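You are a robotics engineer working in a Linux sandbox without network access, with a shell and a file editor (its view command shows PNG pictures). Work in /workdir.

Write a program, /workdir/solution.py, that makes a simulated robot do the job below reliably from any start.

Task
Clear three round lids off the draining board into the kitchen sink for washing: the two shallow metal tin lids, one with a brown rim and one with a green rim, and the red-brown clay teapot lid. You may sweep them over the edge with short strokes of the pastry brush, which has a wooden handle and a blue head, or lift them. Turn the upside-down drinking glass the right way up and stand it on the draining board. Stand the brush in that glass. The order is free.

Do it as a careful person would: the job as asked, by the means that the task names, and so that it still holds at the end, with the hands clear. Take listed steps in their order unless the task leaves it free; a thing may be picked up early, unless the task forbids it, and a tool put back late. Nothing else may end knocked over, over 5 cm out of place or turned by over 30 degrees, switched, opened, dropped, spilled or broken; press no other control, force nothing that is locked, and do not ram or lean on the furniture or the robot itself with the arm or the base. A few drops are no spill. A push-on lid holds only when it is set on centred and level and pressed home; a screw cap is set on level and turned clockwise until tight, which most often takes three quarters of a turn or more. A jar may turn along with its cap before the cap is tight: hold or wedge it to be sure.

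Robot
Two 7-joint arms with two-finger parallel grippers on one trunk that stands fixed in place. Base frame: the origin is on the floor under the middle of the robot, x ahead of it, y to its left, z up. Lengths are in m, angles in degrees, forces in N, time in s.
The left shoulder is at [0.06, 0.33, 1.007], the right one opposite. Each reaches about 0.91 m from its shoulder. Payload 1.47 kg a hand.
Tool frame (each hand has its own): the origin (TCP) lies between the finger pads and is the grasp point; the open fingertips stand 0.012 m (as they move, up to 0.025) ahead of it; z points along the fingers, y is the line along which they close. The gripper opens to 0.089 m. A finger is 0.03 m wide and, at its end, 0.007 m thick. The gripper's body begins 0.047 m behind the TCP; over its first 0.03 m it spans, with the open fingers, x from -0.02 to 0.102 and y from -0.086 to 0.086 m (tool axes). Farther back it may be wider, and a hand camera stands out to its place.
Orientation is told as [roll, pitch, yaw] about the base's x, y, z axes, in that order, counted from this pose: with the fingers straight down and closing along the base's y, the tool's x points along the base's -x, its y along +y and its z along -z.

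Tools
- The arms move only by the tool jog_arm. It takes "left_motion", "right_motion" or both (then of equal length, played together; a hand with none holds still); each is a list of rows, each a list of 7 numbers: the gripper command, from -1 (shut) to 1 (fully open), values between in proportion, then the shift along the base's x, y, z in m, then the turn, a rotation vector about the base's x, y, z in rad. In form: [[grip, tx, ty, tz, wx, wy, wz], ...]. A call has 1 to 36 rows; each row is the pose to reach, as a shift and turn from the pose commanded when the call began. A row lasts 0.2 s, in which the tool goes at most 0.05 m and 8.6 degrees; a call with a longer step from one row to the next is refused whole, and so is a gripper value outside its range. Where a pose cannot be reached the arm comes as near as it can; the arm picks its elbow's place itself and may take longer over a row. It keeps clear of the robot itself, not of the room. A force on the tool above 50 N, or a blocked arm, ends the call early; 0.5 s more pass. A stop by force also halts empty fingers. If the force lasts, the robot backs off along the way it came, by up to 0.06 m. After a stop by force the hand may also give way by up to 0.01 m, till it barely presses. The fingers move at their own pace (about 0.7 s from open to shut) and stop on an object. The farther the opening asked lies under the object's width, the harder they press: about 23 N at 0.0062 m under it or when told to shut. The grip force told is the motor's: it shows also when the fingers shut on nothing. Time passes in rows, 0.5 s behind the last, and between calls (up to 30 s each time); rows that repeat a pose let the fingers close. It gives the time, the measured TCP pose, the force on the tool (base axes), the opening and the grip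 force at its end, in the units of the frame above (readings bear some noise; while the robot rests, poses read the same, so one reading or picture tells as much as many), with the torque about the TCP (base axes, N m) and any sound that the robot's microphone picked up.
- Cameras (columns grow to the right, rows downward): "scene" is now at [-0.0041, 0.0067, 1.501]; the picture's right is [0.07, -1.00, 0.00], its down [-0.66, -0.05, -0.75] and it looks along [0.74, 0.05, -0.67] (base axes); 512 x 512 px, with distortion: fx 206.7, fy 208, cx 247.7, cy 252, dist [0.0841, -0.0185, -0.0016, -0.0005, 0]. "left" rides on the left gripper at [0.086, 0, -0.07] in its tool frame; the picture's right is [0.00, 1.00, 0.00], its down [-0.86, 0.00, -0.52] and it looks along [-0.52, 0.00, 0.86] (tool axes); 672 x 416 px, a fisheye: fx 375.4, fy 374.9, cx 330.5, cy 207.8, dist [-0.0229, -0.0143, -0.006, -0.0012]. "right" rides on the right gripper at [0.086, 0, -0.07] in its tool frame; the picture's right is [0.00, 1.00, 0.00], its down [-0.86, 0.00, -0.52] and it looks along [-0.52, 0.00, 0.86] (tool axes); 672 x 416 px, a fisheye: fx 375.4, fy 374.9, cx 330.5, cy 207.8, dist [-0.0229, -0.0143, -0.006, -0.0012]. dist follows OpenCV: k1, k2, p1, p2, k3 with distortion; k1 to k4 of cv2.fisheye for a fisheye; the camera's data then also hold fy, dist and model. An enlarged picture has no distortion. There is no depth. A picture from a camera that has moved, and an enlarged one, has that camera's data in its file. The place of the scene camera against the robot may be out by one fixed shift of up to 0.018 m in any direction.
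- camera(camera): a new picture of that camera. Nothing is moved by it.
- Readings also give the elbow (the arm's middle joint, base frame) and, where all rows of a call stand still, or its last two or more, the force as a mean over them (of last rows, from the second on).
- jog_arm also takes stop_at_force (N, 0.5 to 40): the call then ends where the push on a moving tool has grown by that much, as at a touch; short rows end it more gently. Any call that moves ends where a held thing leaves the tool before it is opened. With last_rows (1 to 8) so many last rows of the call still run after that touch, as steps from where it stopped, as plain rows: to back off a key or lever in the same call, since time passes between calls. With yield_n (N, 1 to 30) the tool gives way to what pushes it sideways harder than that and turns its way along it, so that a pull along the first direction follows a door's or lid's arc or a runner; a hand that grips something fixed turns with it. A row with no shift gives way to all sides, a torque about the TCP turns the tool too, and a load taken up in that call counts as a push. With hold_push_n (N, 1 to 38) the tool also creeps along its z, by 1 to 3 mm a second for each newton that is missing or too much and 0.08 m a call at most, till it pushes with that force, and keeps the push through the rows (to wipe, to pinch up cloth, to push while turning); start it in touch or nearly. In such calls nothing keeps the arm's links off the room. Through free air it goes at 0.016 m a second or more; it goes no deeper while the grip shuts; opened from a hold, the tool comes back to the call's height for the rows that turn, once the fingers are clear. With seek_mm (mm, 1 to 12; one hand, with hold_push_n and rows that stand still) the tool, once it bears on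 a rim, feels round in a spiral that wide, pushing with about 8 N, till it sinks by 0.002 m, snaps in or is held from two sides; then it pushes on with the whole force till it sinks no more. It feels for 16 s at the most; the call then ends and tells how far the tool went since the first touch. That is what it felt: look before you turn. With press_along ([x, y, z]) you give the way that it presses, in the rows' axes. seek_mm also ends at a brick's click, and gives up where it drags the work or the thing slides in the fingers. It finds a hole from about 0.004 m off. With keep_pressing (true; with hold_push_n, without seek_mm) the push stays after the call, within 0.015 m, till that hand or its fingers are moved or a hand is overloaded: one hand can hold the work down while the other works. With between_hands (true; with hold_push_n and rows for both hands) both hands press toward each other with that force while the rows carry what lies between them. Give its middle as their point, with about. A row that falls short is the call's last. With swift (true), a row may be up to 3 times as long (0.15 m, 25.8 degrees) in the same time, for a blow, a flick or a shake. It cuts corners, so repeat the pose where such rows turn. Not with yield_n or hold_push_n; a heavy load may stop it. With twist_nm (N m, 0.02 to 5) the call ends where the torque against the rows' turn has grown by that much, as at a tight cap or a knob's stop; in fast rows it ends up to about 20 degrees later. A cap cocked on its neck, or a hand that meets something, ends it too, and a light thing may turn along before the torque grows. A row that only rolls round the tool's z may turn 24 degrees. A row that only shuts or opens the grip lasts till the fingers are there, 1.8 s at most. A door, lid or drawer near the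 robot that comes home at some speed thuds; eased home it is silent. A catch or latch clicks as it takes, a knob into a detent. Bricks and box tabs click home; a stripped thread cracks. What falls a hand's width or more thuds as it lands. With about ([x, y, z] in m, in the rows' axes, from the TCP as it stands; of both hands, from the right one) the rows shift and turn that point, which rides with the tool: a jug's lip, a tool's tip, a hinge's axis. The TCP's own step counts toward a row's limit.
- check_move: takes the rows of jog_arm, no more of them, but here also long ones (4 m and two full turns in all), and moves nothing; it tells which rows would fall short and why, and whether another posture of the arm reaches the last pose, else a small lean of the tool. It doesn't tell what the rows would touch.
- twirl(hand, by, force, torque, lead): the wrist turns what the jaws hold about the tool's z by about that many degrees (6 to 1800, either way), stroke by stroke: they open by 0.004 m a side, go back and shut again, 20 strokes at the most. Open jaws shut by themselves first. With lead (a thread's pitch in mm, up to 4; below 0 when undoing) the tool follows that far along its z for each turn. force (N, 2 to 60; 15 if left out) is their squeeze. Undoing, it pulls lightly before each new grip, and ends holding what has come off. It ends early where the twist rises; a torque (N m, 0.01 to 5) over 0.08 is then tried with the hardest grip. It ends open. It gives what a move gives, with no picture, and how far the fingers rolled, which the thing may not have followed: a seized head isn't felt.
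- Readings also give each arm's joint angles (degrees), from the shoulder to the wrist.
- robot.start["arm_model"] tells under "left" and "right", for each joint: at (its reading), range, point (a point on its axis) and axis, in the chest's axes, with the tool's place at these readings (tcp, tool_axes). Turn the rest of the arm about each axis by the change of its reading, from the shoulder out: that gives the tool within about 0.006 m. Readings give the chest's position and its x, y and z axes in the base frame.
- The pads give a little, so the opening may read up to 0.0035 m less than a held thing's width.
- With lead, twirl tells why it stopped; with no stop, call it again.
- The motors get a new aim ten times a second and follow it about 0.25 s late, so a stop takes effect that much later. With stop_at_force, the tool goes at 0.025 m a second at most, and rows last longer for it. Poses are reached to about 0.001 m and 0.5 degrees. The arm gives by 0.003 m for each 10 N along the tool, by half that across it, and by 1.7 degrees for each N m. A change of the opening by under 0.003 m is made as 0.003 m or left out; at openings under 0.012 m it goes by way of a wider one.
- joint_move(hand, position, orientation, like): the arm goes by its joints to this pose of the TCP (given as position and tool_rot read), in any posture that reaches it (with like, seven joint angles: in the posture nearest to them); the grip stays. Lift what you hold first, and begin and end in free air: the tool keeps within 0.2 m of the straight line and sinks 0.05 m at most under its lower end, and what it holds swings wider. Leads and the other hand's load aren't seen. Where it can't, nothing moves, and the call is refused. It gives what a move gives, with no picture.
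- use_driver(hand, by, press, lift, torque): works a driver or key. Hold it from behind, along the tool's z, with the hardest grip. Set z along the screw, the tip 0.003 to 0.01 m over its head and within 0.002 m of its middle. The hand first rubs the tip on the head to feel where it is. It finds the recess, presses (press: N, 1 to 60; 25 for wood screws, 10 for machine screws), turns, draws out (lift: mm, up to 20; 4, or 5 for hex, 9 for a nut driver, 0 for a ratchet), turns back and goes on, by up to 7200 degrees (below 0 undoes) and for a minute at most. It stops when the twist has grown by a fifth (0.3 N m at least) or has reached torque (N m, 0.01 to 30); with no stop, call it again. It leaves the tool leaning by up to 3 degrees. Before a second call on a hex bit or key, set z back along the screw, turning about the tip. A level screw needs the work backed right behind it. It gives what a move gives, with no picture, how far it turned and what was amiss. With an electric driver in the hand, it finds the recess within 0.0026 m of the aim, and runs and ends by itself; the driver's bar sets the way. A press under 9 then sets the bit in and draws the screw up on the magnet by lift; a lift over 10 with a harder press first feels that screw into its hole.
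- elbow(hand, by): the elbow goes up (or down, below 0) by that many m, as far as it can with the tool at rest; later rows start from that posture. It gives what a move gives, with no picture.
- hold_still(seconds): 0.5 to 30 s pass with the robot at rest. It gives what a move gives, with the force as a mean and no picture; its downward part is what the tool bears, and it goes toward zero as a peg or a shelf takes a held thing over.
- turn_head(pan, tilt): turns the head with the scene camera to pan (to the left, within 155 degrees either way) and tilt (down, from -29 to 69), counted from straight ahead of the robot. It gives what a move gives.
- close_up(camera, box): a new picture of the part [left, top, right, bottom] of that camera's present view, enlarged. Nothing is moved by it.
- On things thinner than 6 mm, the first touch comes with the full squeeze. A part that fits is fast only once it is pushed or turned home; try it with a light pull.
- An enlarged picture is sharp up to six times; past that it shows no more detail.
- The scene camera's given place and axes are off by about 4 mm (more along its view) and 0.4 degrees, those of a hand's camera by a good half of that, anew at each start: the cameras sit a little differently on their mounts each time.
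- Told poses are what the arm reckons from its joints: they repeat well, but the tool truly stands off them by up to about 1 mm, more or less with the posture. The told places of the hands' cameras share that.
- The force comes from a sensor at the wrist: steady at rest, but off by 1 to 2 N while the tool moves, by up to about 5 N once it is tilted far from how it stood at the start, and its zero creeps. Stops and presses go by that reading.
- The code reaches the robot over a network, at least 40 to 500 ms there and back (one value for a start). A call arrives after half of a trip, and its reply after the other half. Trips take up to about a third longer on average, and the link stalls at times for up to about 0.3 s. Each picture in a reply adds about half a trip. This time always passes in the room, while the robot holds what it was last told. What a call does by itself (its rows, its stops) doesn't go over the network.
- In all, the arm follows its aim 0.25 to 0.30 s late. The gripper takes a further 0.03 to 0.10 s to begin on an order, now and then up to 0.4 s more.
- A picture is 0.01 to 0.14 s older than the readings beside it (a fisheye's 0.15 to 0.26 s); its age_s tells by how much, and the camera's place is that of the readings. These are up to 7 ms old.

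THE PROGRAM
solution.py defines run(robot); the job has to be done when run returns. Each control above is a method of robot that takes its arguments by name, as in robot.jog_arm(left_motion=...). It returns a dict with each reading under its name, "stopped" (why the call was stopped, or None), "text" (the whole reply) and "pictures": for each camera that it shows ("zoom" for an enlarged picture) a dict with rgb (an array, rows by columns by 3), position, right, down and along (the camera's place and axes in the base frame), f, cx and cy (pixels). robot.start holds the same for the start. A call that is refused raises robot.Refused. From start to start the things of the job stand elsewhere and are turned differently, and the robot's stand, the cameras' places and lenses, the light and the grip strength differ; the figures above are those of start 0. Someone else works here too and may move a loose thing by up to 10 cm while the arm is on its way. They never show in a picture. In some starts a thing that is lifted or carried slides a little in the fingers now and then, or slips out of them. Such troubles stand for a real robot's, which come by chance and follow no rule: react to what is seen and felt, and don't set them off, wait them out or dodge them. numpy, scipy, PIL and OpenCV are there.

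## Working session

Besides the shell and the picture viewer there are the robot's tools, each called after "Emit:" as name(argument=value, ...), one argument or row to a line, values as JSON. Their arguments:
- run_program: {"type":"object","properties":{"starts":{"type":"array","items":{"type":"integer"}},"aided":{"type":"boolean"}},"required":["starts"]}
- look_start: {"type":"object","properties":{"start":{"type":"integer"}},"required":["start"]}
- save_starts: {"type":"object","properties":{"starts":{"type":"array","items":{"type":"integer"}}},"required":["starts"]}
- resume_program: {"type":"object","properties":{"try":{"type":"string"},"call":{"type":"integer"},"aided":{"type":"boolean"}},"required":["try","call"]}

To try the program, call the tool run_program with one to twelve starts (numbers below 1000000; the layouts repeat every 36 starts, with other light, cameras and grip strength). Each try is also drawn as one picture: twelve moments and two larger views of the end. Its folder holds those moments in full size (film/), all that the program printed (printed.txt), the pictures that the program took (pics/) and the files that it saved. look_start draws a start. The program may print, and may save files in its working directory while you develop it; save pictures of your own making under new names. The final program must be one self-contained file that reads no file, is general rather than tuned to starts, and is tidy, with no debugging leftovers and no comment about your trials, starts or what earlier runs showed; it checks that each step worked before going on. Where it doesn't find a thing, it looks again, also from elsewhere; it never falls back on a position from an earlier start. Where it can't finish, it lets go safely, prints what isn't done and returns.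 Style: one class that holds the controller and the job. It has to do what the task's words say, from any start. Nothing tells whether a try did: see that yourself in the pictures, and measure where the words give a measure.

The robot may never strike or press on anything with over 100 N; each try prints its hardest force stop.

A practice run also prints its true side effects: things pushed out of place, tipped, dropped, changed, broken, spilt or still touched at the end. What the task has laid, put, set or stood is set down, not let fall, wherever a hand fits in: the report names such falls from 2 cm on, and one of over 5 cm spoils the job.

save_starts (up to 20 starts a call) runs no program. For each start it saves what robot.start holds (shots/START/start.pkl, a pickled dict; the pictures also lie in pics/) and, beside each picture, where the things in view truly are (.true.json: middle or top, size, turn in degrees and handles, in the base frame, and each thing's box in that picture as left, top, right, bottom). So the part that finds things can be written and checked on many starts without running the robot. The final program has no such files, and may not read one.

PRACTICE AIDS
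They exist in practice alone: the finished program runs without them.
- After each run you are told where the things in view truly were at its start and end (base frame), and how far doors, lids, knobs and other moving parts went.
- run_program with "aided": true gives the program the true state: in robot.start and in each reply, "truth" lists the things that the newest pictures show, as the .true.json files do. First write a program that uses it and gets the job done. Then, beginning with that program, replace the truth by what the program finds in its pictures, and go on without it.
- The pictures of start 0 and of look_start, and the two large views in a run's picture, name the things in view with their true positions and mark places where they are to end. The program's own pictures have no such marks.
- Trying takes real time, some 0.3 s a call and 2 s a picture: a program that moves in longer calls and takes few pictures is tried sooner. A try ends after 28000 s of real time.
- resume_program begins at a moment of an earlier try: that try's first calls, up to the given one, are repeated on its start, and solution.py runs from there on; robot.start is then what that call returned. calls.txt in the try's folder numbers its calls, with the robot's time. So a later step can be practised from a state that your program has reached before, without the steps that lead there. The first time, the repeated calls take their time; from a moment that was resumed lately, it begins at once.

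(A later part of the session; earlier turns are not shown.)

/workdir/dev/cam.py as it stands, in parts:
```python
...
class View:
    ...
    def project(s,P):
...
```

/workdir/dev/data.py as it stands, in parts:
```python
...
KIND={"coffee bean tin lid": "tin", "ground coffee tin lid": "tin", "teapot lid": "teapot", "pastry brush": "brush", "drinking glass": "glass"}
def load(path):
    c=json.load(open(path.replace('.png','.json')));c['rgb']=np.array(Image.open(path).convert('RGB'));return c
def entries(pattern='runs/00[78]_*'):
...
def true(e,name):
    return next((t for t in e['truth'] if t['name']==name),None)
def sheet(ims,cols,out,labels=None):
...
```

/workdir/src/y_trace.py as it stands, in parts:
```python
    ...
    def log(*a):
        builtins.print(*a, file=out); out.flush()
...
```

View /workdir/tmp/m.png

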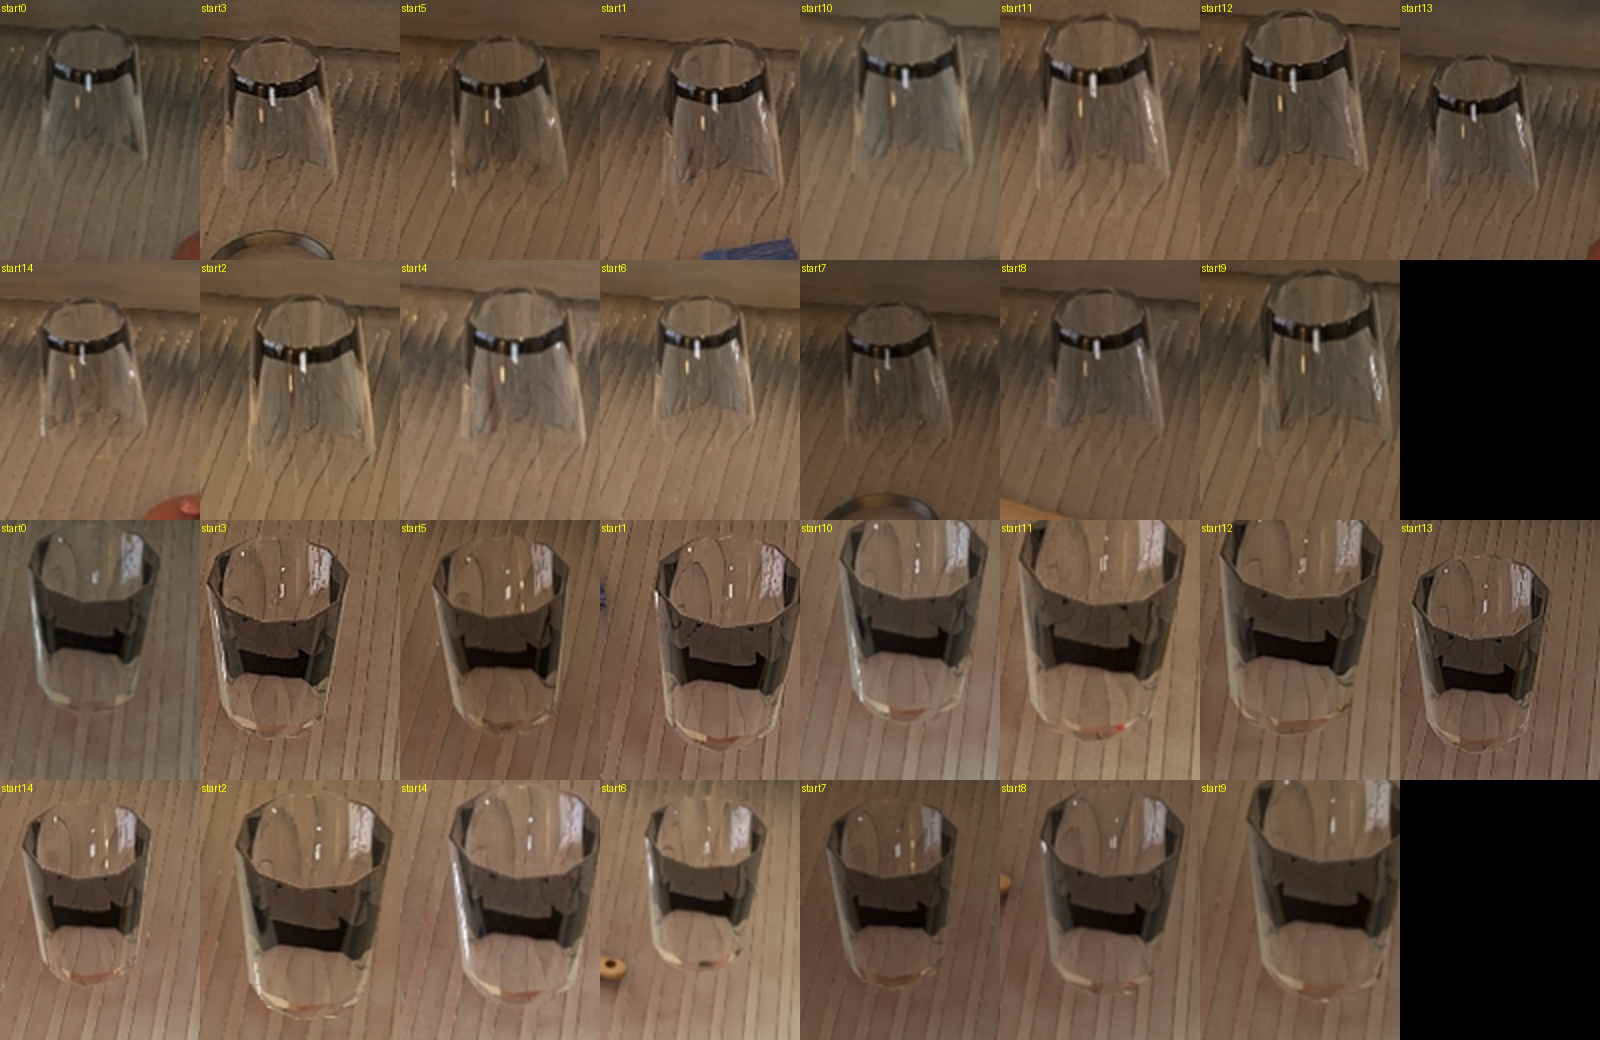

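View /workdir/tmp/m2.png

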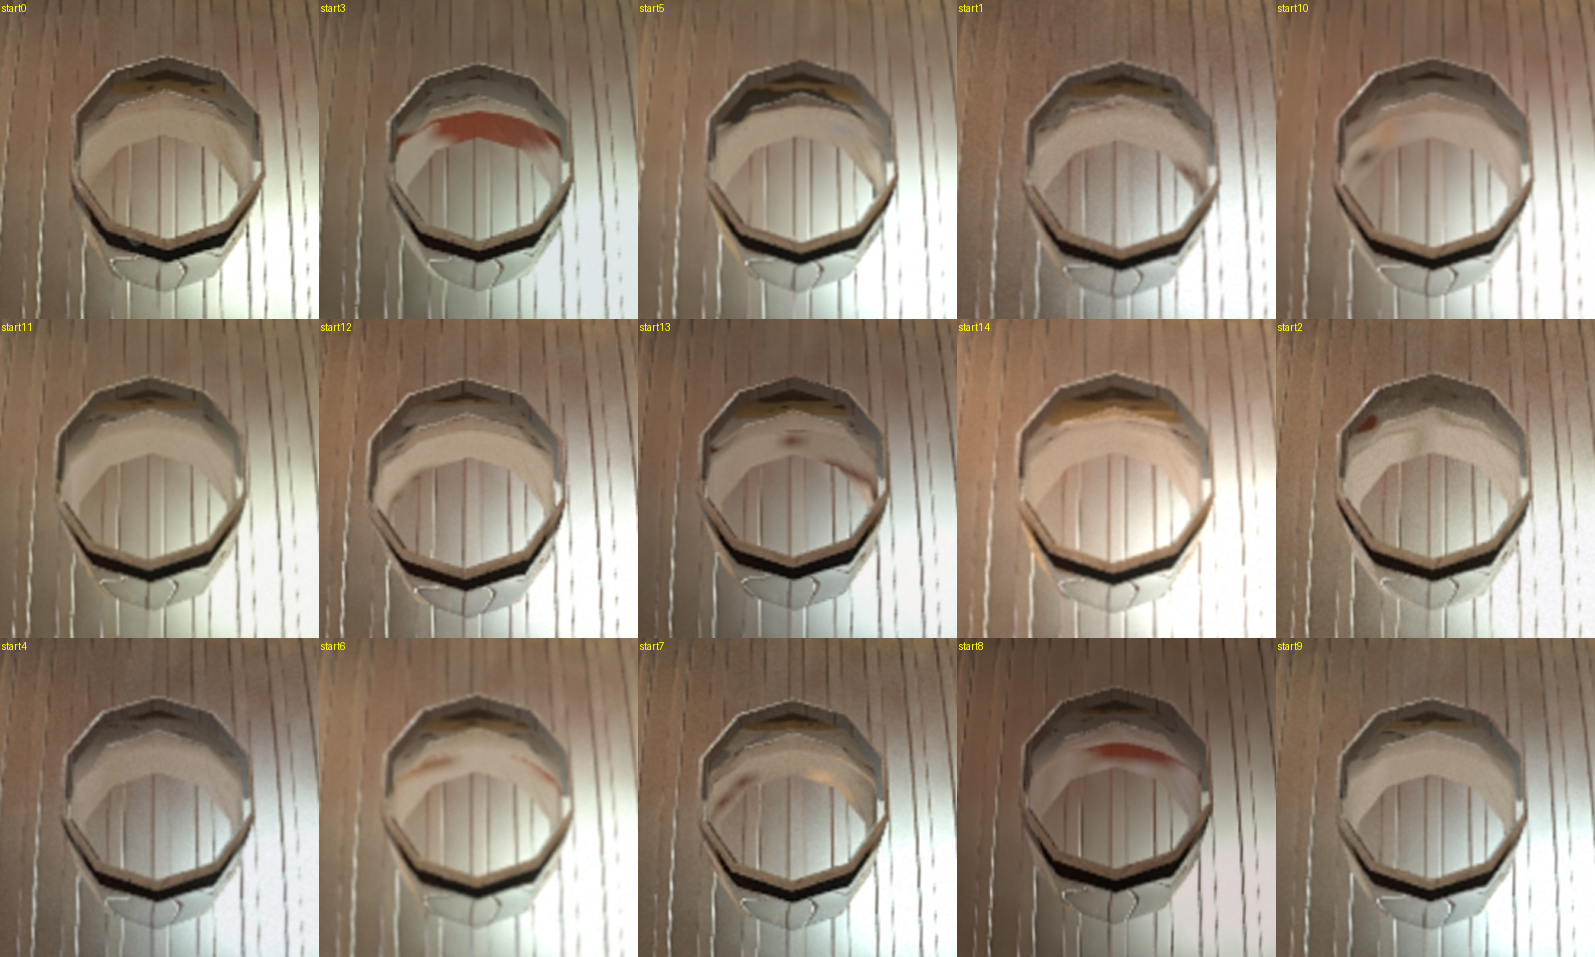

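```bash
cd /workdir && python3 - <<'EOF'
import sys;sys.path.insert(0,'dev')
from data import *;from cam import View;import cv2
E=entries()
sel=[e for e in E if e['tag']=='brush'];print(len(sel))
sheet([cv2.resize(load(e['path'])['rgb'],None,fx=.46,fy=.46,interpolation=cv2.INTER_AREA) for e in sel[:25]],5,'tmp/m.png',[e['run'][4:] for e in sel[:25]])
sel=[e for e in E if e['tag']=='tin'][::2];print(len(sel))
sheet([cv2.resize(load(e['path'])['rgb'],None,fx=.46,fy=.46,interpolation=cv2.INTER_AREA) for e in sel[:20]],5,'tmp/m2.png',[e['run'][4:] for e in sel[:20]])
EOF
```

```text
24
19
```

View /workdir/tmp/m.png

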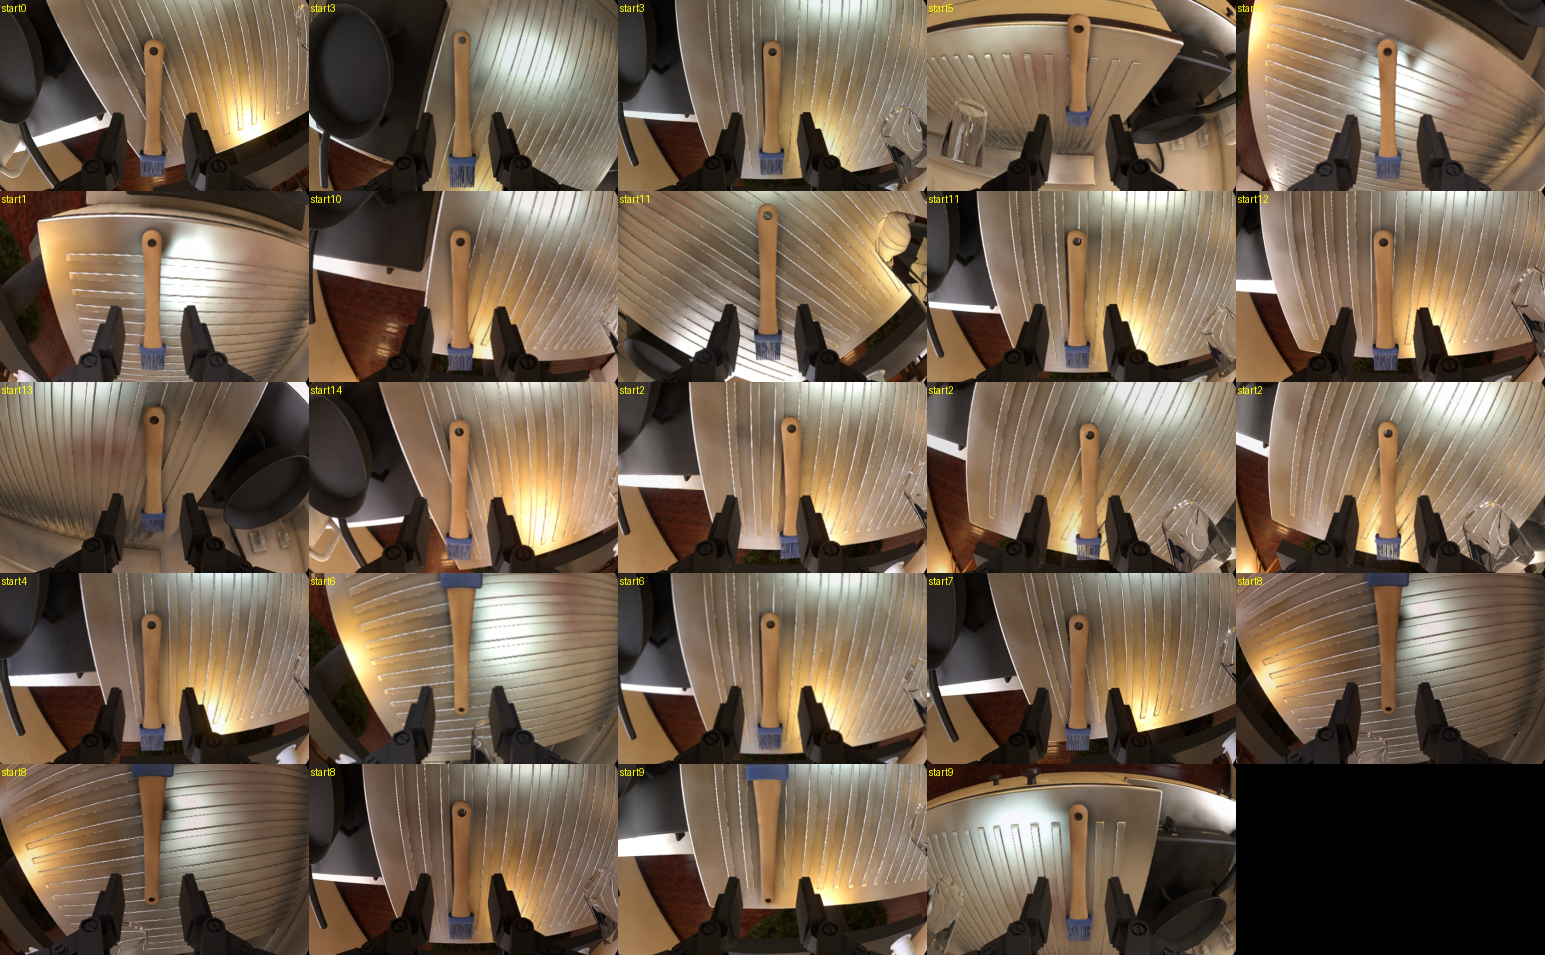

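View /workdir/tmp/m2.png

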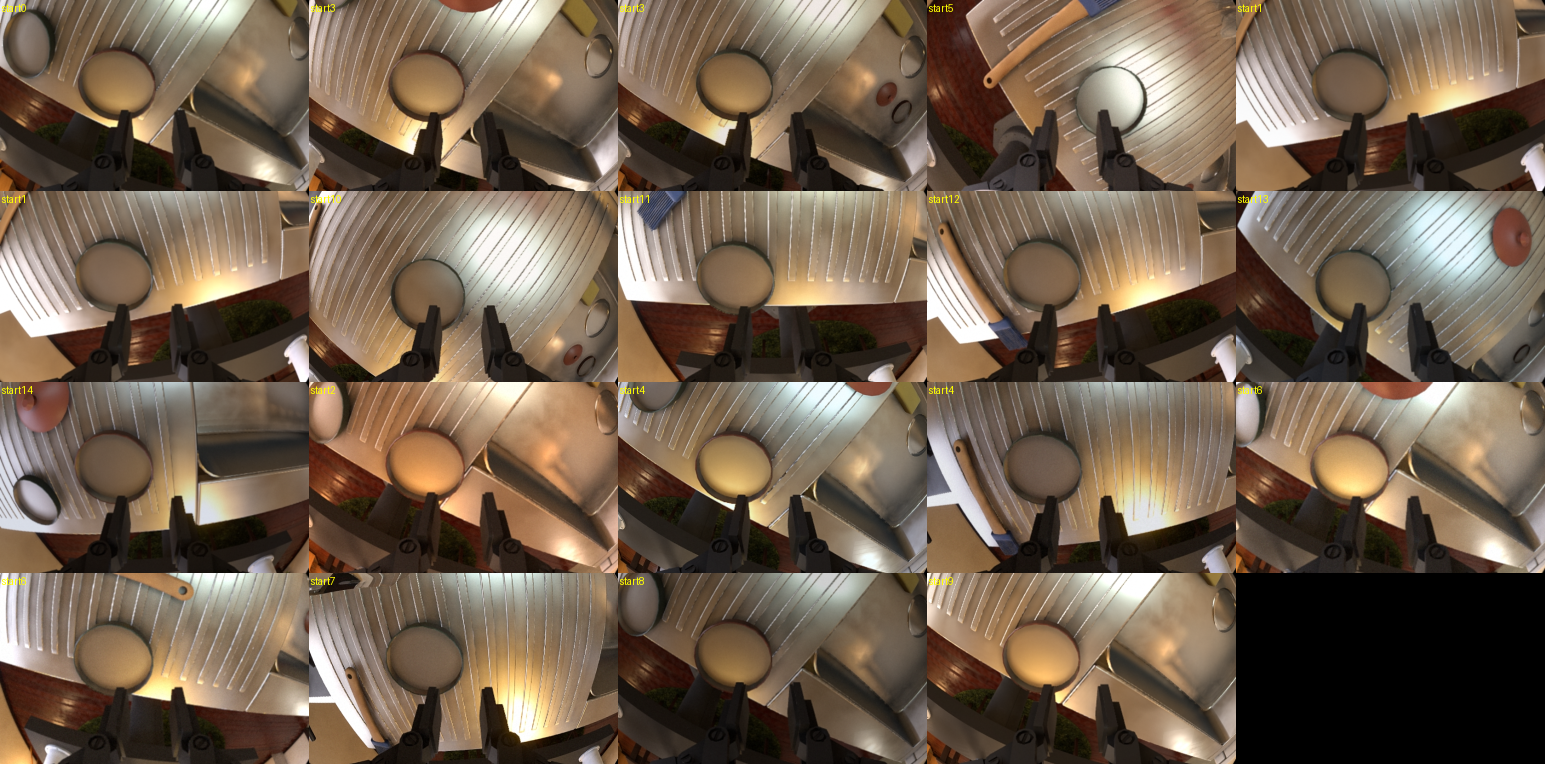

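```bash
cd /workdir && python3 - <<'EOF'
import sys;sys.path.insert(0,'dev')
from data import *;from cam import View;import cv2
E=entries()
def rect(e,name,z,hx,hy,res):
    t=true(e,name);v=View(load(e['path']));a=np.radians(t['yaw']);ex=np.array([np.cos(a),np.sin(a),0]);ey=np.array([-np.sin(a),np.cos(a),0])
    X,Y=np.meshgrid(np.arange(-hx,hx,res),np.arange(hy,-hy,-res));P=np.array([*t['centre'][:2],z])+X[...,None]*ex+Y[...,None]*ey
    u=v.project(P).astype(np.float32);im=cv2.remap(v.rgb,u[...,0],u[...,1],cv2.INTER_CUBIC)
    for k in np.arange(-.1,.101,.01):
        c=int(round((k+hx)/res));r=int(round((hy-k)/res))
        if 0<=c<im.shape[1]: im[::8 if abs(k)>1e-6 else 3,c]=(0,255,255)
        if 0<=r<im.shape[0]: im[r,::8 if abs(k)>1e-6 else 3]=(0,255,255)
    return im
B=[e for e in E if e['tag']=='brush']
a=[rect(B[i],'pastry brush',.859,.12,.03,.0003) for i in (3,7,16,12)]
sheet(a,2,'tmp/m.png')
T=[e for e in E if e['tag']=='teapot'];G=[e for e in E if e['tag']=='glass']
b=[rect(T[0],'teapot lid',.856,.05,.05,.00025),rect(T[3],'teapot lid',.856,.05,.05,.00025),rect(G[0],'drinking glass',.952,.05,.05,.00025),rect(G[4],'drinking glass',.952,.05,.05,.00025)]
sheet(b,4,'tmp/m2.png')
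im=np.vstack([np.array(Image.open('tmp/m.png'))[:,:1600],np.array(Image.open('tmp/m2.png'))[:,:1600]]);Image.fromarray(im).save('tmp/m.png')
EOF
```

```text
(no output)
```

View /workdir/tmp/m.png

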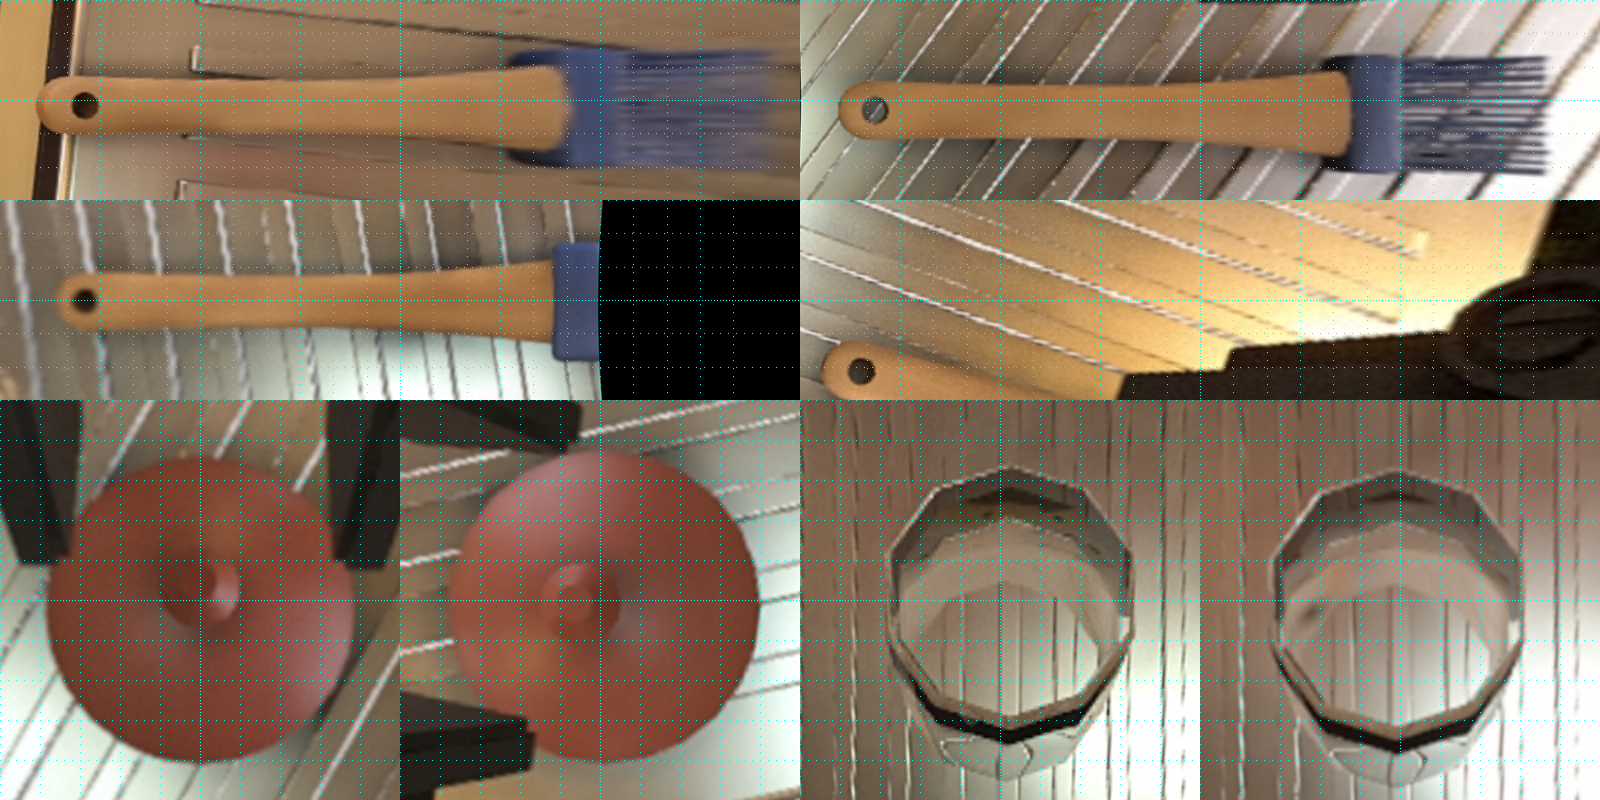

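```bash
cd /workdir && cat > dev/see1.py <<'EOF'
import cv2, numpy as np, itertools
from scipy import ndimage
AHEAD, LEFT, UP = np.eye(3)
TIN_RADIUS, TIN_HEIGHT, TIN_FLOOR = 0.0425, 0.012, 0.0035
TEAPOT_RADIUS=0.039
GLASS_HEIGHT, GLASS_FLOOR, GLASS_BASE, GLASS_MOUTH, GLASS_FACETS = 0.1, 0.012, 0.0315, 0.041, 10

def prepare(picture):
    logs = np.log(cv2.GaussianBlur(picture["rgb"].astype(np.float32), (0, 0), 0.7) + 8)
    red, green, blue = np.moveaxis(logs, -1, 0)
    return dict(picture, position=np.array(picture["position"]), light=logs.mean(-1), red=red - green, blue=blue - red)

def project(view, points):
    local = (points - view["position"]).astype(np.float32) @ np.float32([view["right"], view["down"], view["along"]]).T
    x, y, depth = np.moveaxis(local, -1, 0)
    if view.get("model") == "fisheye":
        aside = np.hypot(x, y) + 1e-9
        angle = np.minimum(np.arctan2(aside, depth), 1.3)
        scale = angle * np.polyval(np.float32([*view["dist"][::-1], 1]), angle ** 2) / aside
    else:
        scale = 1 / np.maximum(depth, 1e-3)
    return x * scale * view["f"] + view["cx"], y * scale * view.get("fy", view["f"]) + view["cy"]

def sample(view, channel, points):
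    columns, rows = project(view, points)
    return cv2.remap(view[channel], columns, rows, cv2.INTER_LINEAR, borderValue=np.nan)

def placed(places, points):
    cos, sin = np.cos(np.radians(places[:, 3:])), np.sin(np.radians(places[:, 3:]))
    x, y, z = points.T
    return places[:, None, :3] + np.stack([cos * x - sin * y, sin * x + cos * y, np.broadcast_to(z, (len(places), len(z)))], -1)

def arc(radius, height, angles=range(0, 360, 9)):
    angles = np.radians(angles)
    return np.column_stack([radius * np.cos(angles), radius * np.sin(angles), np.full(len(angles), height)])

def agreement(contrast, full):
    return np.nan_to_num(np.tanh(contrast / full)).mean(1)

def match_tin(view, places):
    def light(radius, height):
        return sample(view, "light", placed(places, arc(radius, height)))
    outside = np.maximum(light(TIN_RADIUS + 0.003, 0), light(TIN_RADIUS + 0.003, TIN_HEIGHT))
    inside = np.maximum(light(TIN_RADIUS - 0.004, TIN_FLOOR), light(TIN_RADIUS - 0.004, TIN_HEIGHT))
    return agreement(np.minimum(outside, inside) - light(TIN_RADIUS - 0.0005, TIN_HEIGHT / 2), 0.3)

def match_teapot(view, places):
    def red(radius, height):
        return sample(view, "red", placed(places, arc(radius, height, range(0, 360, 15))))
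    inside = np.minimum(red(TEAPOT_RADIUS - 0.0025, 0.006), red(0.022, 0.012))
    return agreement(inside - red(TEAPOT_RADIUS + 0.0025, 0.005), 0.3)

def outline(along, half):
    return np.array([(x, side * w, 0.007) for x, w in zip(along, half) for side in (-1, 1)])

def match_brush(view, places):
    def blue(along, half):
        return sample(view, "blue", placed(places, outline(along, np.broadcast_to(half, len(along)))))
    along = np.linspace(-0.088, 0.035, 10)
    half = np.interp(along, [-0.01, 0.045], [0.0087, 0.0125])
    handle = agreement(blue(along, half + 0.002) - blue(along, half - 0.002), 0.25)
    head = np.array([0.051,0.056, 0.07, 0.085, 0.097])
    sides = agreement(blue(head, 0.0145) - blue(head, 0.0205), 0.5)
    collar = agreement(blue([0.052] * 2, [0.002, 0.007]) - blue([0.040] * 2, [0.002, 0.007]), 0.8)
    return (handle + sides + collar) / 3

def facing(view, places):
    toward = view["position"] - places[:, :3]
    return np.column_stack([places[:, :3], np.degrees(np.arctan2(toward[:, 1], toward[:, 0]))])

def match_inverted(view, places):
    places = facing(view, places)
    def light(radius, height):
        return sample(view, "light", placed(places, arc(radius, height, range(-60, 61, 6))))
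    around = np.minimum(light(GLASS_BASE - 0.004, GLASS_HEIGHT), light(GLASS_BASE + 0.0015, GLASS_HEIGHT - 0.017))
    return agreement(around - light(GLASS_BASE, GLASS_HEIGHT - 0.005), 0.7)

def match_upright(view, places):
    places = facing(view, places)
    def light(radius, height, wide=60):
        return sample(view, "light", placed(places, arc(radius, height, np.linspace(-wide, wide, 21))))
    mouth = agreement(light(GLASS_MOUTH - 0.007, GLASS_HEIGHT) - light(GLASS_MOUTH - 0.001, GLASS_HEIGHT - 0.005), 0.4)
    band = agreement(light(0.034, 0.03, 40) - light(0.037, 0.058, 40), 0.7)
    return (mouth + band) / 2

def search(view, match, low, high, angles=(0,), count=1, step=0.004):
    xs, ys = np.arange(low[0], high[0], step), np.arange(low[1], high[1], step)
    grid = np.array(np.meshgrid(xs, ys, [low[2]], angles, indexing="ij")).reshape(4, -1).T
    scores = np.concatenate([match(view, part) for part in np.array_split(grid, len(grid) // 8000 + 1)])
    found = []
    for _ in range(count):
        best = grid[scores.argmax()]
        scores[np.linalg.norm(grid[:, :2] - best[:2], axis=1) < 0.03] = -1
        spans = np.array([step, step, 0, angles[1] - angles[0] if len(angles) > 1 else 0])
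        for share in (0.5, 0.25, 0.12):
            near = np.unique(best + share * spans * np.array(list(itertools.product(range(-2, 3), range(-2, 3), [0], range(-2, 3)))), axis=0)
            fine = match(view, near)
            best = near[fine.argmax()]
        found.append((float(fine.max()), best))
    return sorted(found, key=lambda f: -f[0])
EOF
cat > dev/eval1.py <<'EOF'
import sys,time;sys.path.insert(0,'/workdir/dev')
from data import *;import see1 as S
import numpy as np
np.set_printoptions(precision=4,suppress=True,linewidth=160)
E=entries()
def tr(e,kind):
    out=[]
    for t in e['truth']:
        k=KIND.get(t['name'])
        if k=='glass': k='inverted' if t['tilt']>170 else 'upright' if t['tilt']<10 else 'lying'
        if k==kind and (kind!='brush' or t['tilt']<20): out.append(t)
    return out
kind=sys.argv[1];match=getattr(S,'match_'+kind)
for cam in ('hand','scene'):
    pos=[];neg=[];err=[];T=[]
    for e in E:
        if cam=='scene':
            if e['tag']!='survey' or (e['i']+int(e['run'].split('start')[1]))%2 and e['i']: continue
            low,high=np.array([.49,e['edge']-.03,.852]),np.array([.99,e['edge']+.45,.852]);tol=.04
        else:
            if e['camera']=='scene' or e['tag'] not in (kind,{'inverted':'glass'}.get(kind),''): continue
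            p=np.array(e['readings'][e['camera']+'_position']);z=.852 if e['tag'] else .683
            if not e['tag'] and kind not in('tin','teapot'): continue
            low,high=np.array([p[0]-.13,p[1]-.13,z]),np.array([p[0]+.16,p[1]+.13,z]);tol=.008
        v=S.prepare(load(e['path']));ts=[t for t in tr(e,kind) if abs(t['foot_top_z'][0]-low[2])<.02]
        t0=time.time();F=S.search(v,match,low,high,count=4);T.append(time.time()-t0)
        for t in ts:
            c=np.array(t['centre'][:2]);f=[x for x in F if np.linalg.norm(x[1][:2]-c)<tol]
            if cam=='hand' and np.linalg.norm(c-p[:2])>(.07 if kind!='inverted' else .13): continue
            pos.append((round(f[0][0],2) if f else 0,e['run'][9:],e['i']))
            if f: err.append(f[0][1][:2]-c)
        f=[x for x in F if all(np.linalg.norm(x[1][:2]-t['centre'][:2])>.06 for t in ts)]
        if f: neg.append((round(f[0][0],2),e['run'][9:],e['i'],tuple(f[0][1][:2].round(2).tolist())))
    if not pos: continue
    err=np.array(err)
    print(cam,len(pos),'pos',sorted(pos)[:6],'median',sorted(pos)[len(pos)//2][0]);print('   neg',sorted(neg)[::-1][:4]);print('   err mean',err.mean(0),'sd',err.std(0),'max',abs(err).max(0),'t',np.mean(T).round(2))
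EOF
for k in tin teapot inverted upright; do echo == $k; python3 dev/eval1.py $k; done
```

```text
== tin
hand 68 pos [(0.3, '8', 4), (0.38, '4', 7), (0.4, '11', 7), (0.42, '3', 9), (0.47, '1', 9), (0.48, '1', 7)] median 0.64
   neg [(0.42, '3', 9, (0.78, 0.27)), (0.37, '4', 9, (0.62, 0.29)), (0.37, '14', 3, (0.65, 0.18)), (0.37, '13', 1, (0.6, 0.11))]
   err mean [0.0003 0.001 ] sd [0.0016 0.0014] max [0.0037 0.0036] t 0.05
scene 48 pos [(0.58, '4', 0), (0.58, '4', 6), (0.59, '3', 3), (0.59, '3', 5), (0.59, '4', 8), (0.61, '3', 0)] median 0.73
   neg [(0.49, '8', 6, (0.99, 0.24)), (0.49, '8', 0, (0.99, 0.24)), (0.49, '3', 3, (0.98, 0.26)), (0.49, '2', 0, (0.97, 0.24))]
   err mean [0.0075 0.0002] sd [0.0089 0.0088] max [0.023 0.016] t 0.12
== teapot
hand 36 pos [(0.74, '3', 6), (0.75, '14', 9), (0.75, '3', 4), (0.75, '3', 7), (0.76, '5', 6), (0.78, '12', 9)] median 0.85
   neg [(0.34, '7', 4, (0.48, 0.26)), (0.25, '5', 6, (0.49, 0.16)), (0.25, '13', 2, (0.86, -0.34)), (0.23, '4', 12, (0.72, -0.2))]
   err mean [0.0008 0.0012] sd [0.0015 0.0018] max [0.0037 0.0048] t 0.02
scene 33 pos [(0.54, '14', 0), (0.54, '14', 2), (0.54, '14', 8), (0.57, '0', 0), (0.57, '0', 6), (0.6, '8', 6)] median 0.68
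   neg [(0.34, '4', 0, (0.63, 0.16)), (0.33, '9', 3, (0.69, 0.16)), (0.33, '4', 6, (0.63, 0.16)), (0.32, '9', 0, (0.69, 0.16))]
   err mean [0.0073 0.0006] sd [0.0091 0.0087] max [0.0215 0.015 ] t 0.04
== inverted
hand 15 pos [(0, '0', 10), (0, '12', 12), (0, '13', 14), (0, '9', 10), (0.71, '3', 14), (0.78, '4', 14)] median 0.79
   neg [(0.26, '7', 12, (0.72, 0.36)), (0.22, '4', 14, (0.72, 0.31)), (0.2, '8', 10, (0.73, 0.33)), (0.2, '2', 10, (0.71, 0.31))]
   err mean [-0.0018  0.0008] sd [0.0014 0.0011] max [0.0041 0.003 ] t 0.02
scene 45 pos [(0.65, '6', 2), (0.66, '0', 0), (0.66, '0', 6), (0.66, '6', 0), (0.66, '6', 8), (0.7, '11', 9)] median 0.75
   neg [(0.9, '7', 0, (0.53, 0.04)), (0.9, '6', 0, (0.49, -0.0)), (0.9, '4', 0, (0.49, 0.02)), (0.9, '10', 0, (0.5, 0.02))]
   err mean [0.0139 0.0027] sd [0.0099 0.0093] max [0.0295 0.0175] t 0.04
== upright
scene 17 pos [(0.84, '11', 19), (0.86, '3', 23), (0.87, '1', 21), (0.87, '7', 19), (0.88, '12', 14), (0.88, '2', 12)] median 0.88
   neg [(0.9, '9', 0, (0.51, -0.01)), (0.9, '2', 0, (0.49, -0.01)), (0.89, '10', 0, (0.51, 0.02)), (0.88, '6', 0, (0.51, -0.0))]
   err mean [0.016  0.0013] sd [0.0089 0.0078] max [0.0285 0.016 ] t 0.06
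```

```bash
cd /workdir && python3 - <<'EOF'
import re
s=open('dev/see1.py').read()
a=s.index('def match_tin');b=s.index('def match_teapot')
s=s[:a]+'''import os
V=os.environ.get('V','0').split(',');V=[float(x) for x in V]
def match_tin(view, places):
    wall = placed(places, arc(TIN_RADIUS - 0.0005, TIN_HEIGHT / 2))
    outward = (wall - places[:, None, :3]) * (1, 1, 0) / TIN_RADIUS
    up = np.sign(np.sum(outward * (view["position"] - wall), -1, keepdims=True)) * TIN_HEIGHT / 2 * UP
    outside = sample(view, "light", wall + V[0] * outward - up)
    inside = sample(view, "light", wall - V[1] * outward + np.maximum(up,-0.0025))
    w=sample(view, "light", wall)
    c=np.nan_to_num(np.tanh((np.minimum(outside, inside) - w)/V[2]))
    if V[3]==1: c=(np.nan_to_num(np.tanh((outside - w)/V[2]))+np.nan_to_num(np.tanh((inside - w)/V[2])))/2
    if V[3]==2: return np.sort(c.reshape(len(c),10,4).mean(2),1)[:,1:6].mean(1)
    return c.mean(1)

'''+s[b:]
open('dev/see1.py','w').write(s)
s=open('dev/eval1.py').read().replace("p[0]+.16","p[0]+.19").replace("np.array([.49,e['edge']-.03,.852]),np.array([.99,","np.array([.52,e['edge']-.03,.852]),np.array([.97,")
open('dev/eval1.py','w').write(s)
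EOF
for v in .0035,.0035,.3,0 .0035,.0035,.15,0 .005,.005,.15,0 .0035,.0035,.15,1 .0035,.0035,.15,2 .005,.005,.25,2; do echo "== $v"; V=$v python3 dev/eval1.py tin | grep -v err | cut -c1-170; done
```

```text
== .0035,.0035,.3,0
hand 68 pos [(0.14, '3', 9), (0.17, '8', 4), (0.22, '11', 7), (0.29, '4', 7), (0.33, '1', 8), (0.4, '2', 1)] median 0.55
   neg [(0.2, '8', 5, (0.85, -0.31)), (0.2, '13', 5, (0.86, -0.3)), (0.19, '5', 7, (0.86, -0.28)), (0.18, '6', 7, (0.87, -0.34))]
scene 48 pos [(0.54, '3', 3), (0.54, '3', 5), (0.55, '4', 0), (0.55, '4', 6), (0.56, '3', 0), (0.57, '4', 8)] median 0.72
   neg [(0.21, '2', 0, (0.97, 0.24)), (0.18, '2', 6, (0.97, 0.23)), (0.18, '1', 11, (0.97, 0.23)), (0.16, '1', 0, (0.97, 0.23))]
== .0035,.0035,.15,0
hand 68 pos [(0.15, '3', 9), (0.25, '8', 4), (0.27, '11', 7), (0.35, '4', 7), (0.39, '1', 8), (0.48, '11', 8)] median 0.62
   neg [(0.23, '8', 5, (0.85, -0.31)), (0.22, '14', 3, (0.72, 0.16)), (0.21, '4', 12, (0.84, -0.33)), (0.2, '6', 7, (0.87, -0.34))]
scene 48 pos [(0.67, '4', 0), (0.67, '4', 6), (0.68, '3', 3), (0.68, '3', 5), (0.69, '3', 0), (0.71, '4', 8)] median 0.87
   neg [(0.26, '2', 0, (0.97, 0.24)), (0.24, '2', 6, (0.97, 0.24)), (0.23, '1', 11, (0.97, 0.23)), (0.2, '1', 0, (0.97, 0.23))]
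== .005,.005,.15,0
hand 68 pos [(0.36, '11', 7), (0.36, '8', 4), (0.51, '3', 9), (0.52, '11', 8), (0.55, '1', 8), (0.55, '2', 1)] median 0.67
   neg [(0.28, '4', 12, (0.84, -0.33)), (0.27, '13', 5, (0.86, -0.3)), (0.26, '3', 12, (0.84, -0.33)), (0.22, '6', 1, (0.47, 0.08))]
scene 48 pos [(0.73, '4', 0), (0.74, '4', 6), (0.77, '3', 0), (0.77, '3', 3), (0.77, '3', 5), (0.78, '7', 0)] median 0.92
   neg [(0.35, '2', 0, (0.97, 0.24)), (0.33, '2', 6, (0.97, 0.24)), (0.29, '1', 11, (0.97, 0.23)), (0.29, '1', 3, (0.97, 0.23))]
== .0035,.0035,.15,1
hand 68 pos [(0.52, '3', 9), (0.55, '8', 4), (0.6, '11', 7), (0.6, '4', 7), (0.63, '5', 2), (0.64, '3', 2)] median 0.75
   neg [(0.43, '12', 2, (0.63, -0.55)), (0.42, '2', 8, (0.63, -0.09)), (0.41, '13', 5, (0.86, -0.3)), (0.41, '11', 1, (0.47, 0.01))]
scene 48 pos [(0.73, '3', 3), (0.73, '3', 5), (0.74, '3', 0), (0.76, '4', 0), (0.76, '4', 6), (0.77, '7', 0)] median 0.9
   neg [(0.53, '2', 0, (0.97, 0.23)), (0.51, '2', 6, (0.97, 0.23)), (0.48, '1', 11, (0.97, 0.23)), (0.46, '1', 0, (0.97, 0.23))]
== .0035,.0035,.15,2
hand 68 pos [(0, '1', 7), (0, '1', 8), (0, '10', 7), (0, '11', 7), (0, '11', 8), (0, '2', 4)] median 0.58
   neg [(0.14, '6', 3, (0.47, -0.01)), (0.13, '12', 2, (0.63, -0.55)), (0.06, '1', 2, (0.63, -0.55)), (0.02, '2', 1, (0.62, 0.09))]
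scene 48 pos [(0.55, '4', 0), (0.56, '4', 6), (0.65, '4', 8), (0.66, '3', 0), (0.66, '3', 3), (0.69, '3', 5)] median 0.85
   neg [(0.03, '3', 13, (0.57, 0.34)), (0.02, '7', 3, (0.75, 0.38)), (0.02, '0', 0, (0.85, 0.17)), (0.01, '13', 13, (0.56, 0.31))]
== .005,.005,.25,2
hand 68 pos [(0, '4', 7), (0.13, '8', 4), (0.14, '11', 7), (0.34, '11', 8), (0.37, '1', 9), (0.37, '2', 4)] median 0.55
   neg [(0.1, '6', 3, (0.47, -0.01)), (0.05, '1', 7, (0.47, 0.06)), (0.03, '4', 12, (0.84, -0.33)), (0.03, '2', 1, (0.62, 0.09))]
scene 48 pos [(0.6, '4', 0), (0.6, '4', 6), (0.63, '4', 8), (0.65, '3', 0), (0.65, '3', 3), (0.66, '3', 5)] median 0.82
   neg [(0.14, '2', 0, (0.97, 0.23)), (0.13, '1', 0, (0.97, 0.23)), (0.12, '1', 3, (0.97, 0.23)), (0.11, '2', 6, (0.97, 0.23))]
```

```bash
cd /workdir && cat > dev/show.py <<'EOF'
import sys;sys.path.insert(0,'/workdir/dev')
from data import *;import cv2
def show(keys,out='/workdir/tmp/m.png',cols=3,scale=.8,pat='runs/00[78]_*'):
    E=entries(pat);ims=[]
    for r,i in keys:
        e=[e for e in E if e['run'].endswith('start%s'%r) and e['i']==i][-1];ims.append(cv2.resize(load(e['path'])['rgb'],None,fx=scale,fy=scale,interpolation=cv2.INTER_AREA))
    sheet(ims,cols,out,keys)
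if __name__=='__main__': show([(k.split(':')[0],int(k.split(':')[1])) for k in sys.argv[1:]])
EOF
python3 dev/show.py 3:9 8:4 11:7 4:7 1:8 11:8
```

```text
(no output)
```

View /workdir/tmp/m.png

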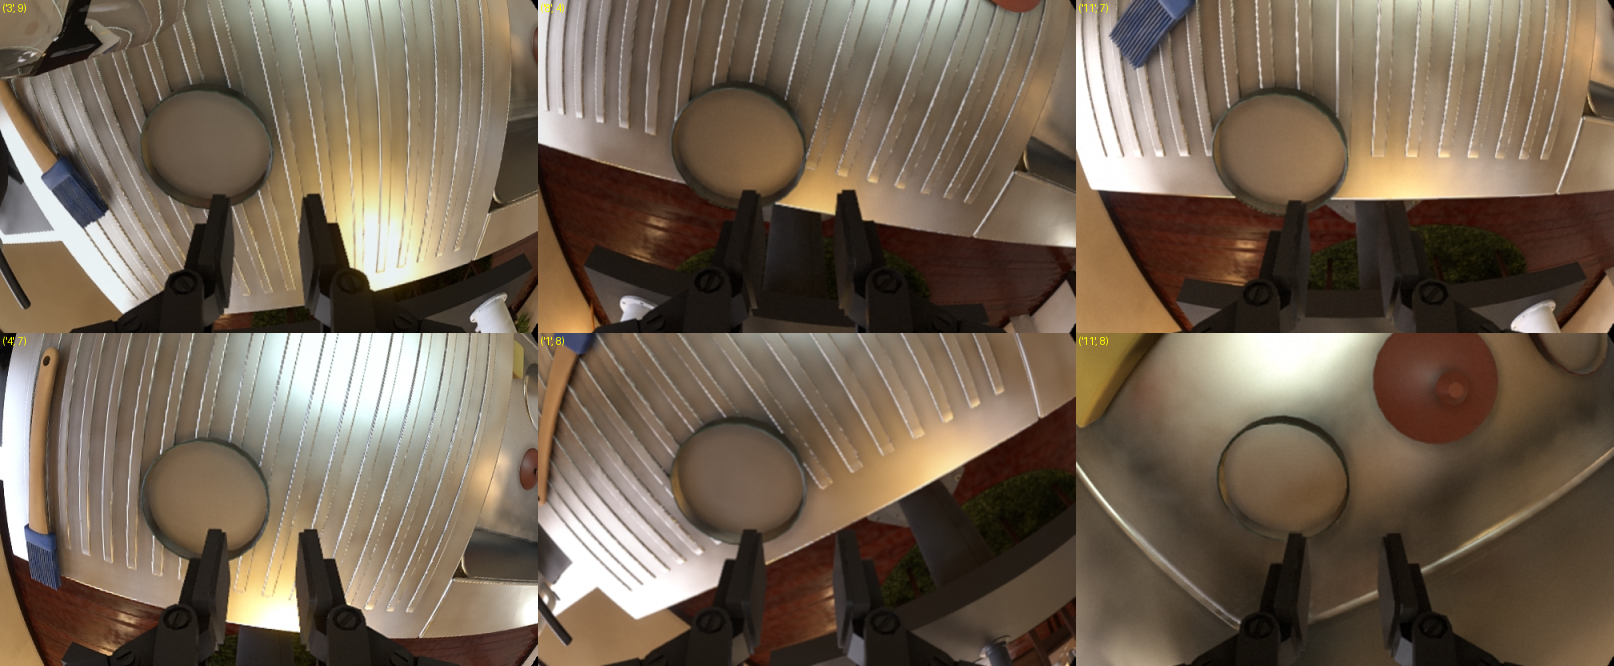

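```bash
cd /workdir && sed -i 's/arc(TIN_RADIUS - 0.0005, TIN_HEIGHT \/ 2))$/arc(V[4], TIN_HEIGHT \/ 2))/' dev/see1.py && for v in .004,.006,.15,0,.042 .004,.004,.15,0,.041 .005,.005,.15,0,.041 .006,.006,.15,0,.041 .005,.006,.1,0,.0415 .005,.005,.15,0,.04; do echo "== $v"; V=$v python3 dev/eval1.py tin | cut -c1-140 | sed 's/np.float64//g'; done
```

```text
== .004,.006,.15,0,.042
hand 68 pos [(0.4, '8', 4), (0.43, '11', 7), (0.5, '11', 8), (0.53, '1', 8), (0.54, '3', 9), (0.55, '10', 2)] median 0.69
   neg [(0.28, '4', 12, (0.84, -0.33)), (0.27, '3', 12, (0.84, -0.33)), (0.24, '6', 1, (0.48, 0.08)), (0.24, '12', 2, (0.63, -0.55))]
   err mean [-0.0002  0.0008] sd [0.0017 0.0015] max [0.0043 0.0041] t 0.04
scene 48 pos [(0.7, '4', 0), (0.71, '4', 6), (0.73, '3', 5), (0.74, '3', 0), (0.74, '3', 3), (0.76, '4', 8)] median 0.91
   neg [(0.38, '2', 0, (0.97, 0.24)), (0.37, '2', 6, (0.97, 0.24)), (0.33, '13', 3, (0.95, 0.25)), (0.33, '1', 11, (0.97, 0.23))]
   err mean [0.0079 0.0001] sd [0.0092 0.0089] max [0.023 0.016] t 0.08
== .004,.004,.15,0,.041
hand 68 pos [(0.49, '7', 10), (0.5, '11', 7), (0.51, '6', 10), (0.52, '11', 8), (0.53, '10', 2), (0.53, '6', 4)] median 0.66
   neg [(0.24, '6', 7, (0.87, -0.34)), (0.21, '8', 5, (0.85, -0.3)), (0.21, '4', 12, (0.84, -0.33)), (0.21, '14', 3, (0.72, 0.16))]
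   err mean [0.001  0.0005] sd [0.0017 0.0018] max [0.0044 0.0042] t 0.04
scene 48 pos [(0.63, '3', 3), (0.64, '3', 0), (0.64, '3', 5), (0.64, '4', 0), (0.65, '4', 6), (0.7, '4', 8)] median 0.83
   neg [(0.4, '2', 0, (0.97, 0.23)), (0.37, '2', 6, (0.97, 0.23)), (0.33, '1', 11, (0.97, 0.23)), (0.33, '1', 3, (0.97, 0.23))]
   err mean [0.0083 0.0004] sd [0.0089 0.0088] max [0.0235 0.016 ] t 0.08
== .005,.005,.15,0,.041
hand 68 pos [(0.49, '11', 7), (0.52, '11', 8), (0.54, '6', 4), (0.54, '7', 10), (0.55, '10', 2), (0.55, '4', 12)] median 0.68
   neg [(0.26, '4', 12, (0.84, -0.33)), (0.25, '3', 12, (0.84, -0.33)), (0.23, '14', 3, (0.72, 0.16)), (0.23, '13', 5, (0.86, -0.3))]
   err mean [0.0008 0.0003] sd [0.0016 0.0018] max [0.0044 0.0042] t 0.04
scene 48 pos [(0.71, '4', 0), (0.72, '3', 5), (0.73, '3', 0), (0.73, '4', 6), (0.74, '3', 3), (0.77, '4', 8)] median 0.9
   neg [(0.43, '2', 0, (0.97, 0.23)), (0.4, '2', 6, (0.97, 0.24)), (0.39, '1', 3, (0.97, 0.23)), (0.38, '1', 0, (0.97, 0.23))]
   err mean [0.0081 0.0004] sd [0.009  0.0088] max [0.0235 0.016 ] t 0.08
== .006,.006,.15,0,.041
hand 68 pos [(0.51, '11', 7), (0.54, '11', 8), (0.55, '8', 4), (0.56, '6', 1), (0.56, '6', 4), (0.57, '10', 2)] median 0.7
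   neg [(0.29, '3', 12, (0.84, -0.33)), (0.28, '4', 12, (0.84, -0.33)), (0.26, '6', 1, (0.47, 0.07)), (0.26, '14', 3, (0.72, 0.16))]
   err mean [0.0006 0.0004] sd [0.0017 0.0018] max [0.0044 0.0042] t 0.04
scene 48 pos [(0.76, '4', 0), (0.78, '4', 6), (0.79, '3', 0), (0.79, '3', 3), (0.79, '3', 5), (0.81, '7', 0)] median 0.93
   neg [(0.47, '2', 0, (0.97, 0.23)), (0.44, '2', 6, (0.97, 0.23)), (0.4, '1', 11, (0.97, 0.23)), (0.4, '1', 3, (0.97, 0.23))]
   err mean [0.0079 0.0003] sd [0.0091 0.0088] max [0.023  0.0165] t 0.08
== .005,.006,.1,0,.0415
hand 68 pos [(0.52, '11', 8), (0.53, '11', 7), (0.53, '8', 4), (0.57, '10', 2), (0.58, '2', 1), (0.58, '6', 4)] median 0.73
   neg [(0.3, '14', 12, (0.62, -0.04)), (0.29, '4', 12, (0.84, -0.33)), (0.28, '3', 12, (0.84, -0.33)), (0.28, '12', 2, (0.63, -0.55))]
   err mean [0.0002 0.0004] sd [0.0019 0.0019] max [0.0043 0.0044] t 0.04
scene 48 pos [(0.77, '4', 0), (0.78, '4', 6), (0.81, '3', 3), (0.81, '3', 5), (0.82, '3', 0), (0.83, '7', 0)] median 0.96
   neg [(0.43, '2', 6, (0.97, 0.24)), (0.43, '2', 0, (0.97, 0.24)), (0.38, '13', 13, (0.95, 0.25)), (0.38, '13', 3, (0.95, 0.25))]
   err mean [0.0079 0.0003] sd [0.0091 0.0087] max [0.023  0.0155] t 0.08
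== .005,.005,.15,0,.04
hand 68 pos [(0.23, '7', 10), (0.25, '6', 10), (0.27, '7', 2), (0.37, '6', 4), (0.43, '13', 5), (0.45, '6', 1)] median 0.63
   neg [(0.31, '14', 3, (0.72, 0.16)), (0.24, '4', 12, (0.84, -0.33)), (0.24, '10', 5, (0.87, -0.34)), (0.23, '3', 9, (0.76, 0.27))]
   err mean [0.0014 0.0005] sd [0.0016 0.0018] max [0.0046 0.0051] t 0.04
scene 48 pos [(0.55, '8', 0), (0.57, '4', 0), (0.59, '3', 0), (0.59, '3', 3), (0.61, '3', 5), (0.61, '8', 0)] median 0.78
   neg [(0.5, '2', 0, (0.97, 0.23)), (0.48, '2', 6, (0.97, 0.23)), (0.41, '13', 3, (0.95, 0.25)), (0.41, '13', 0, (0.95, 0.25))]
   err mean [0.0085 0.0006] sd [0.0089 0.0087] max [0.0245 0.016 ] t 0.08
```

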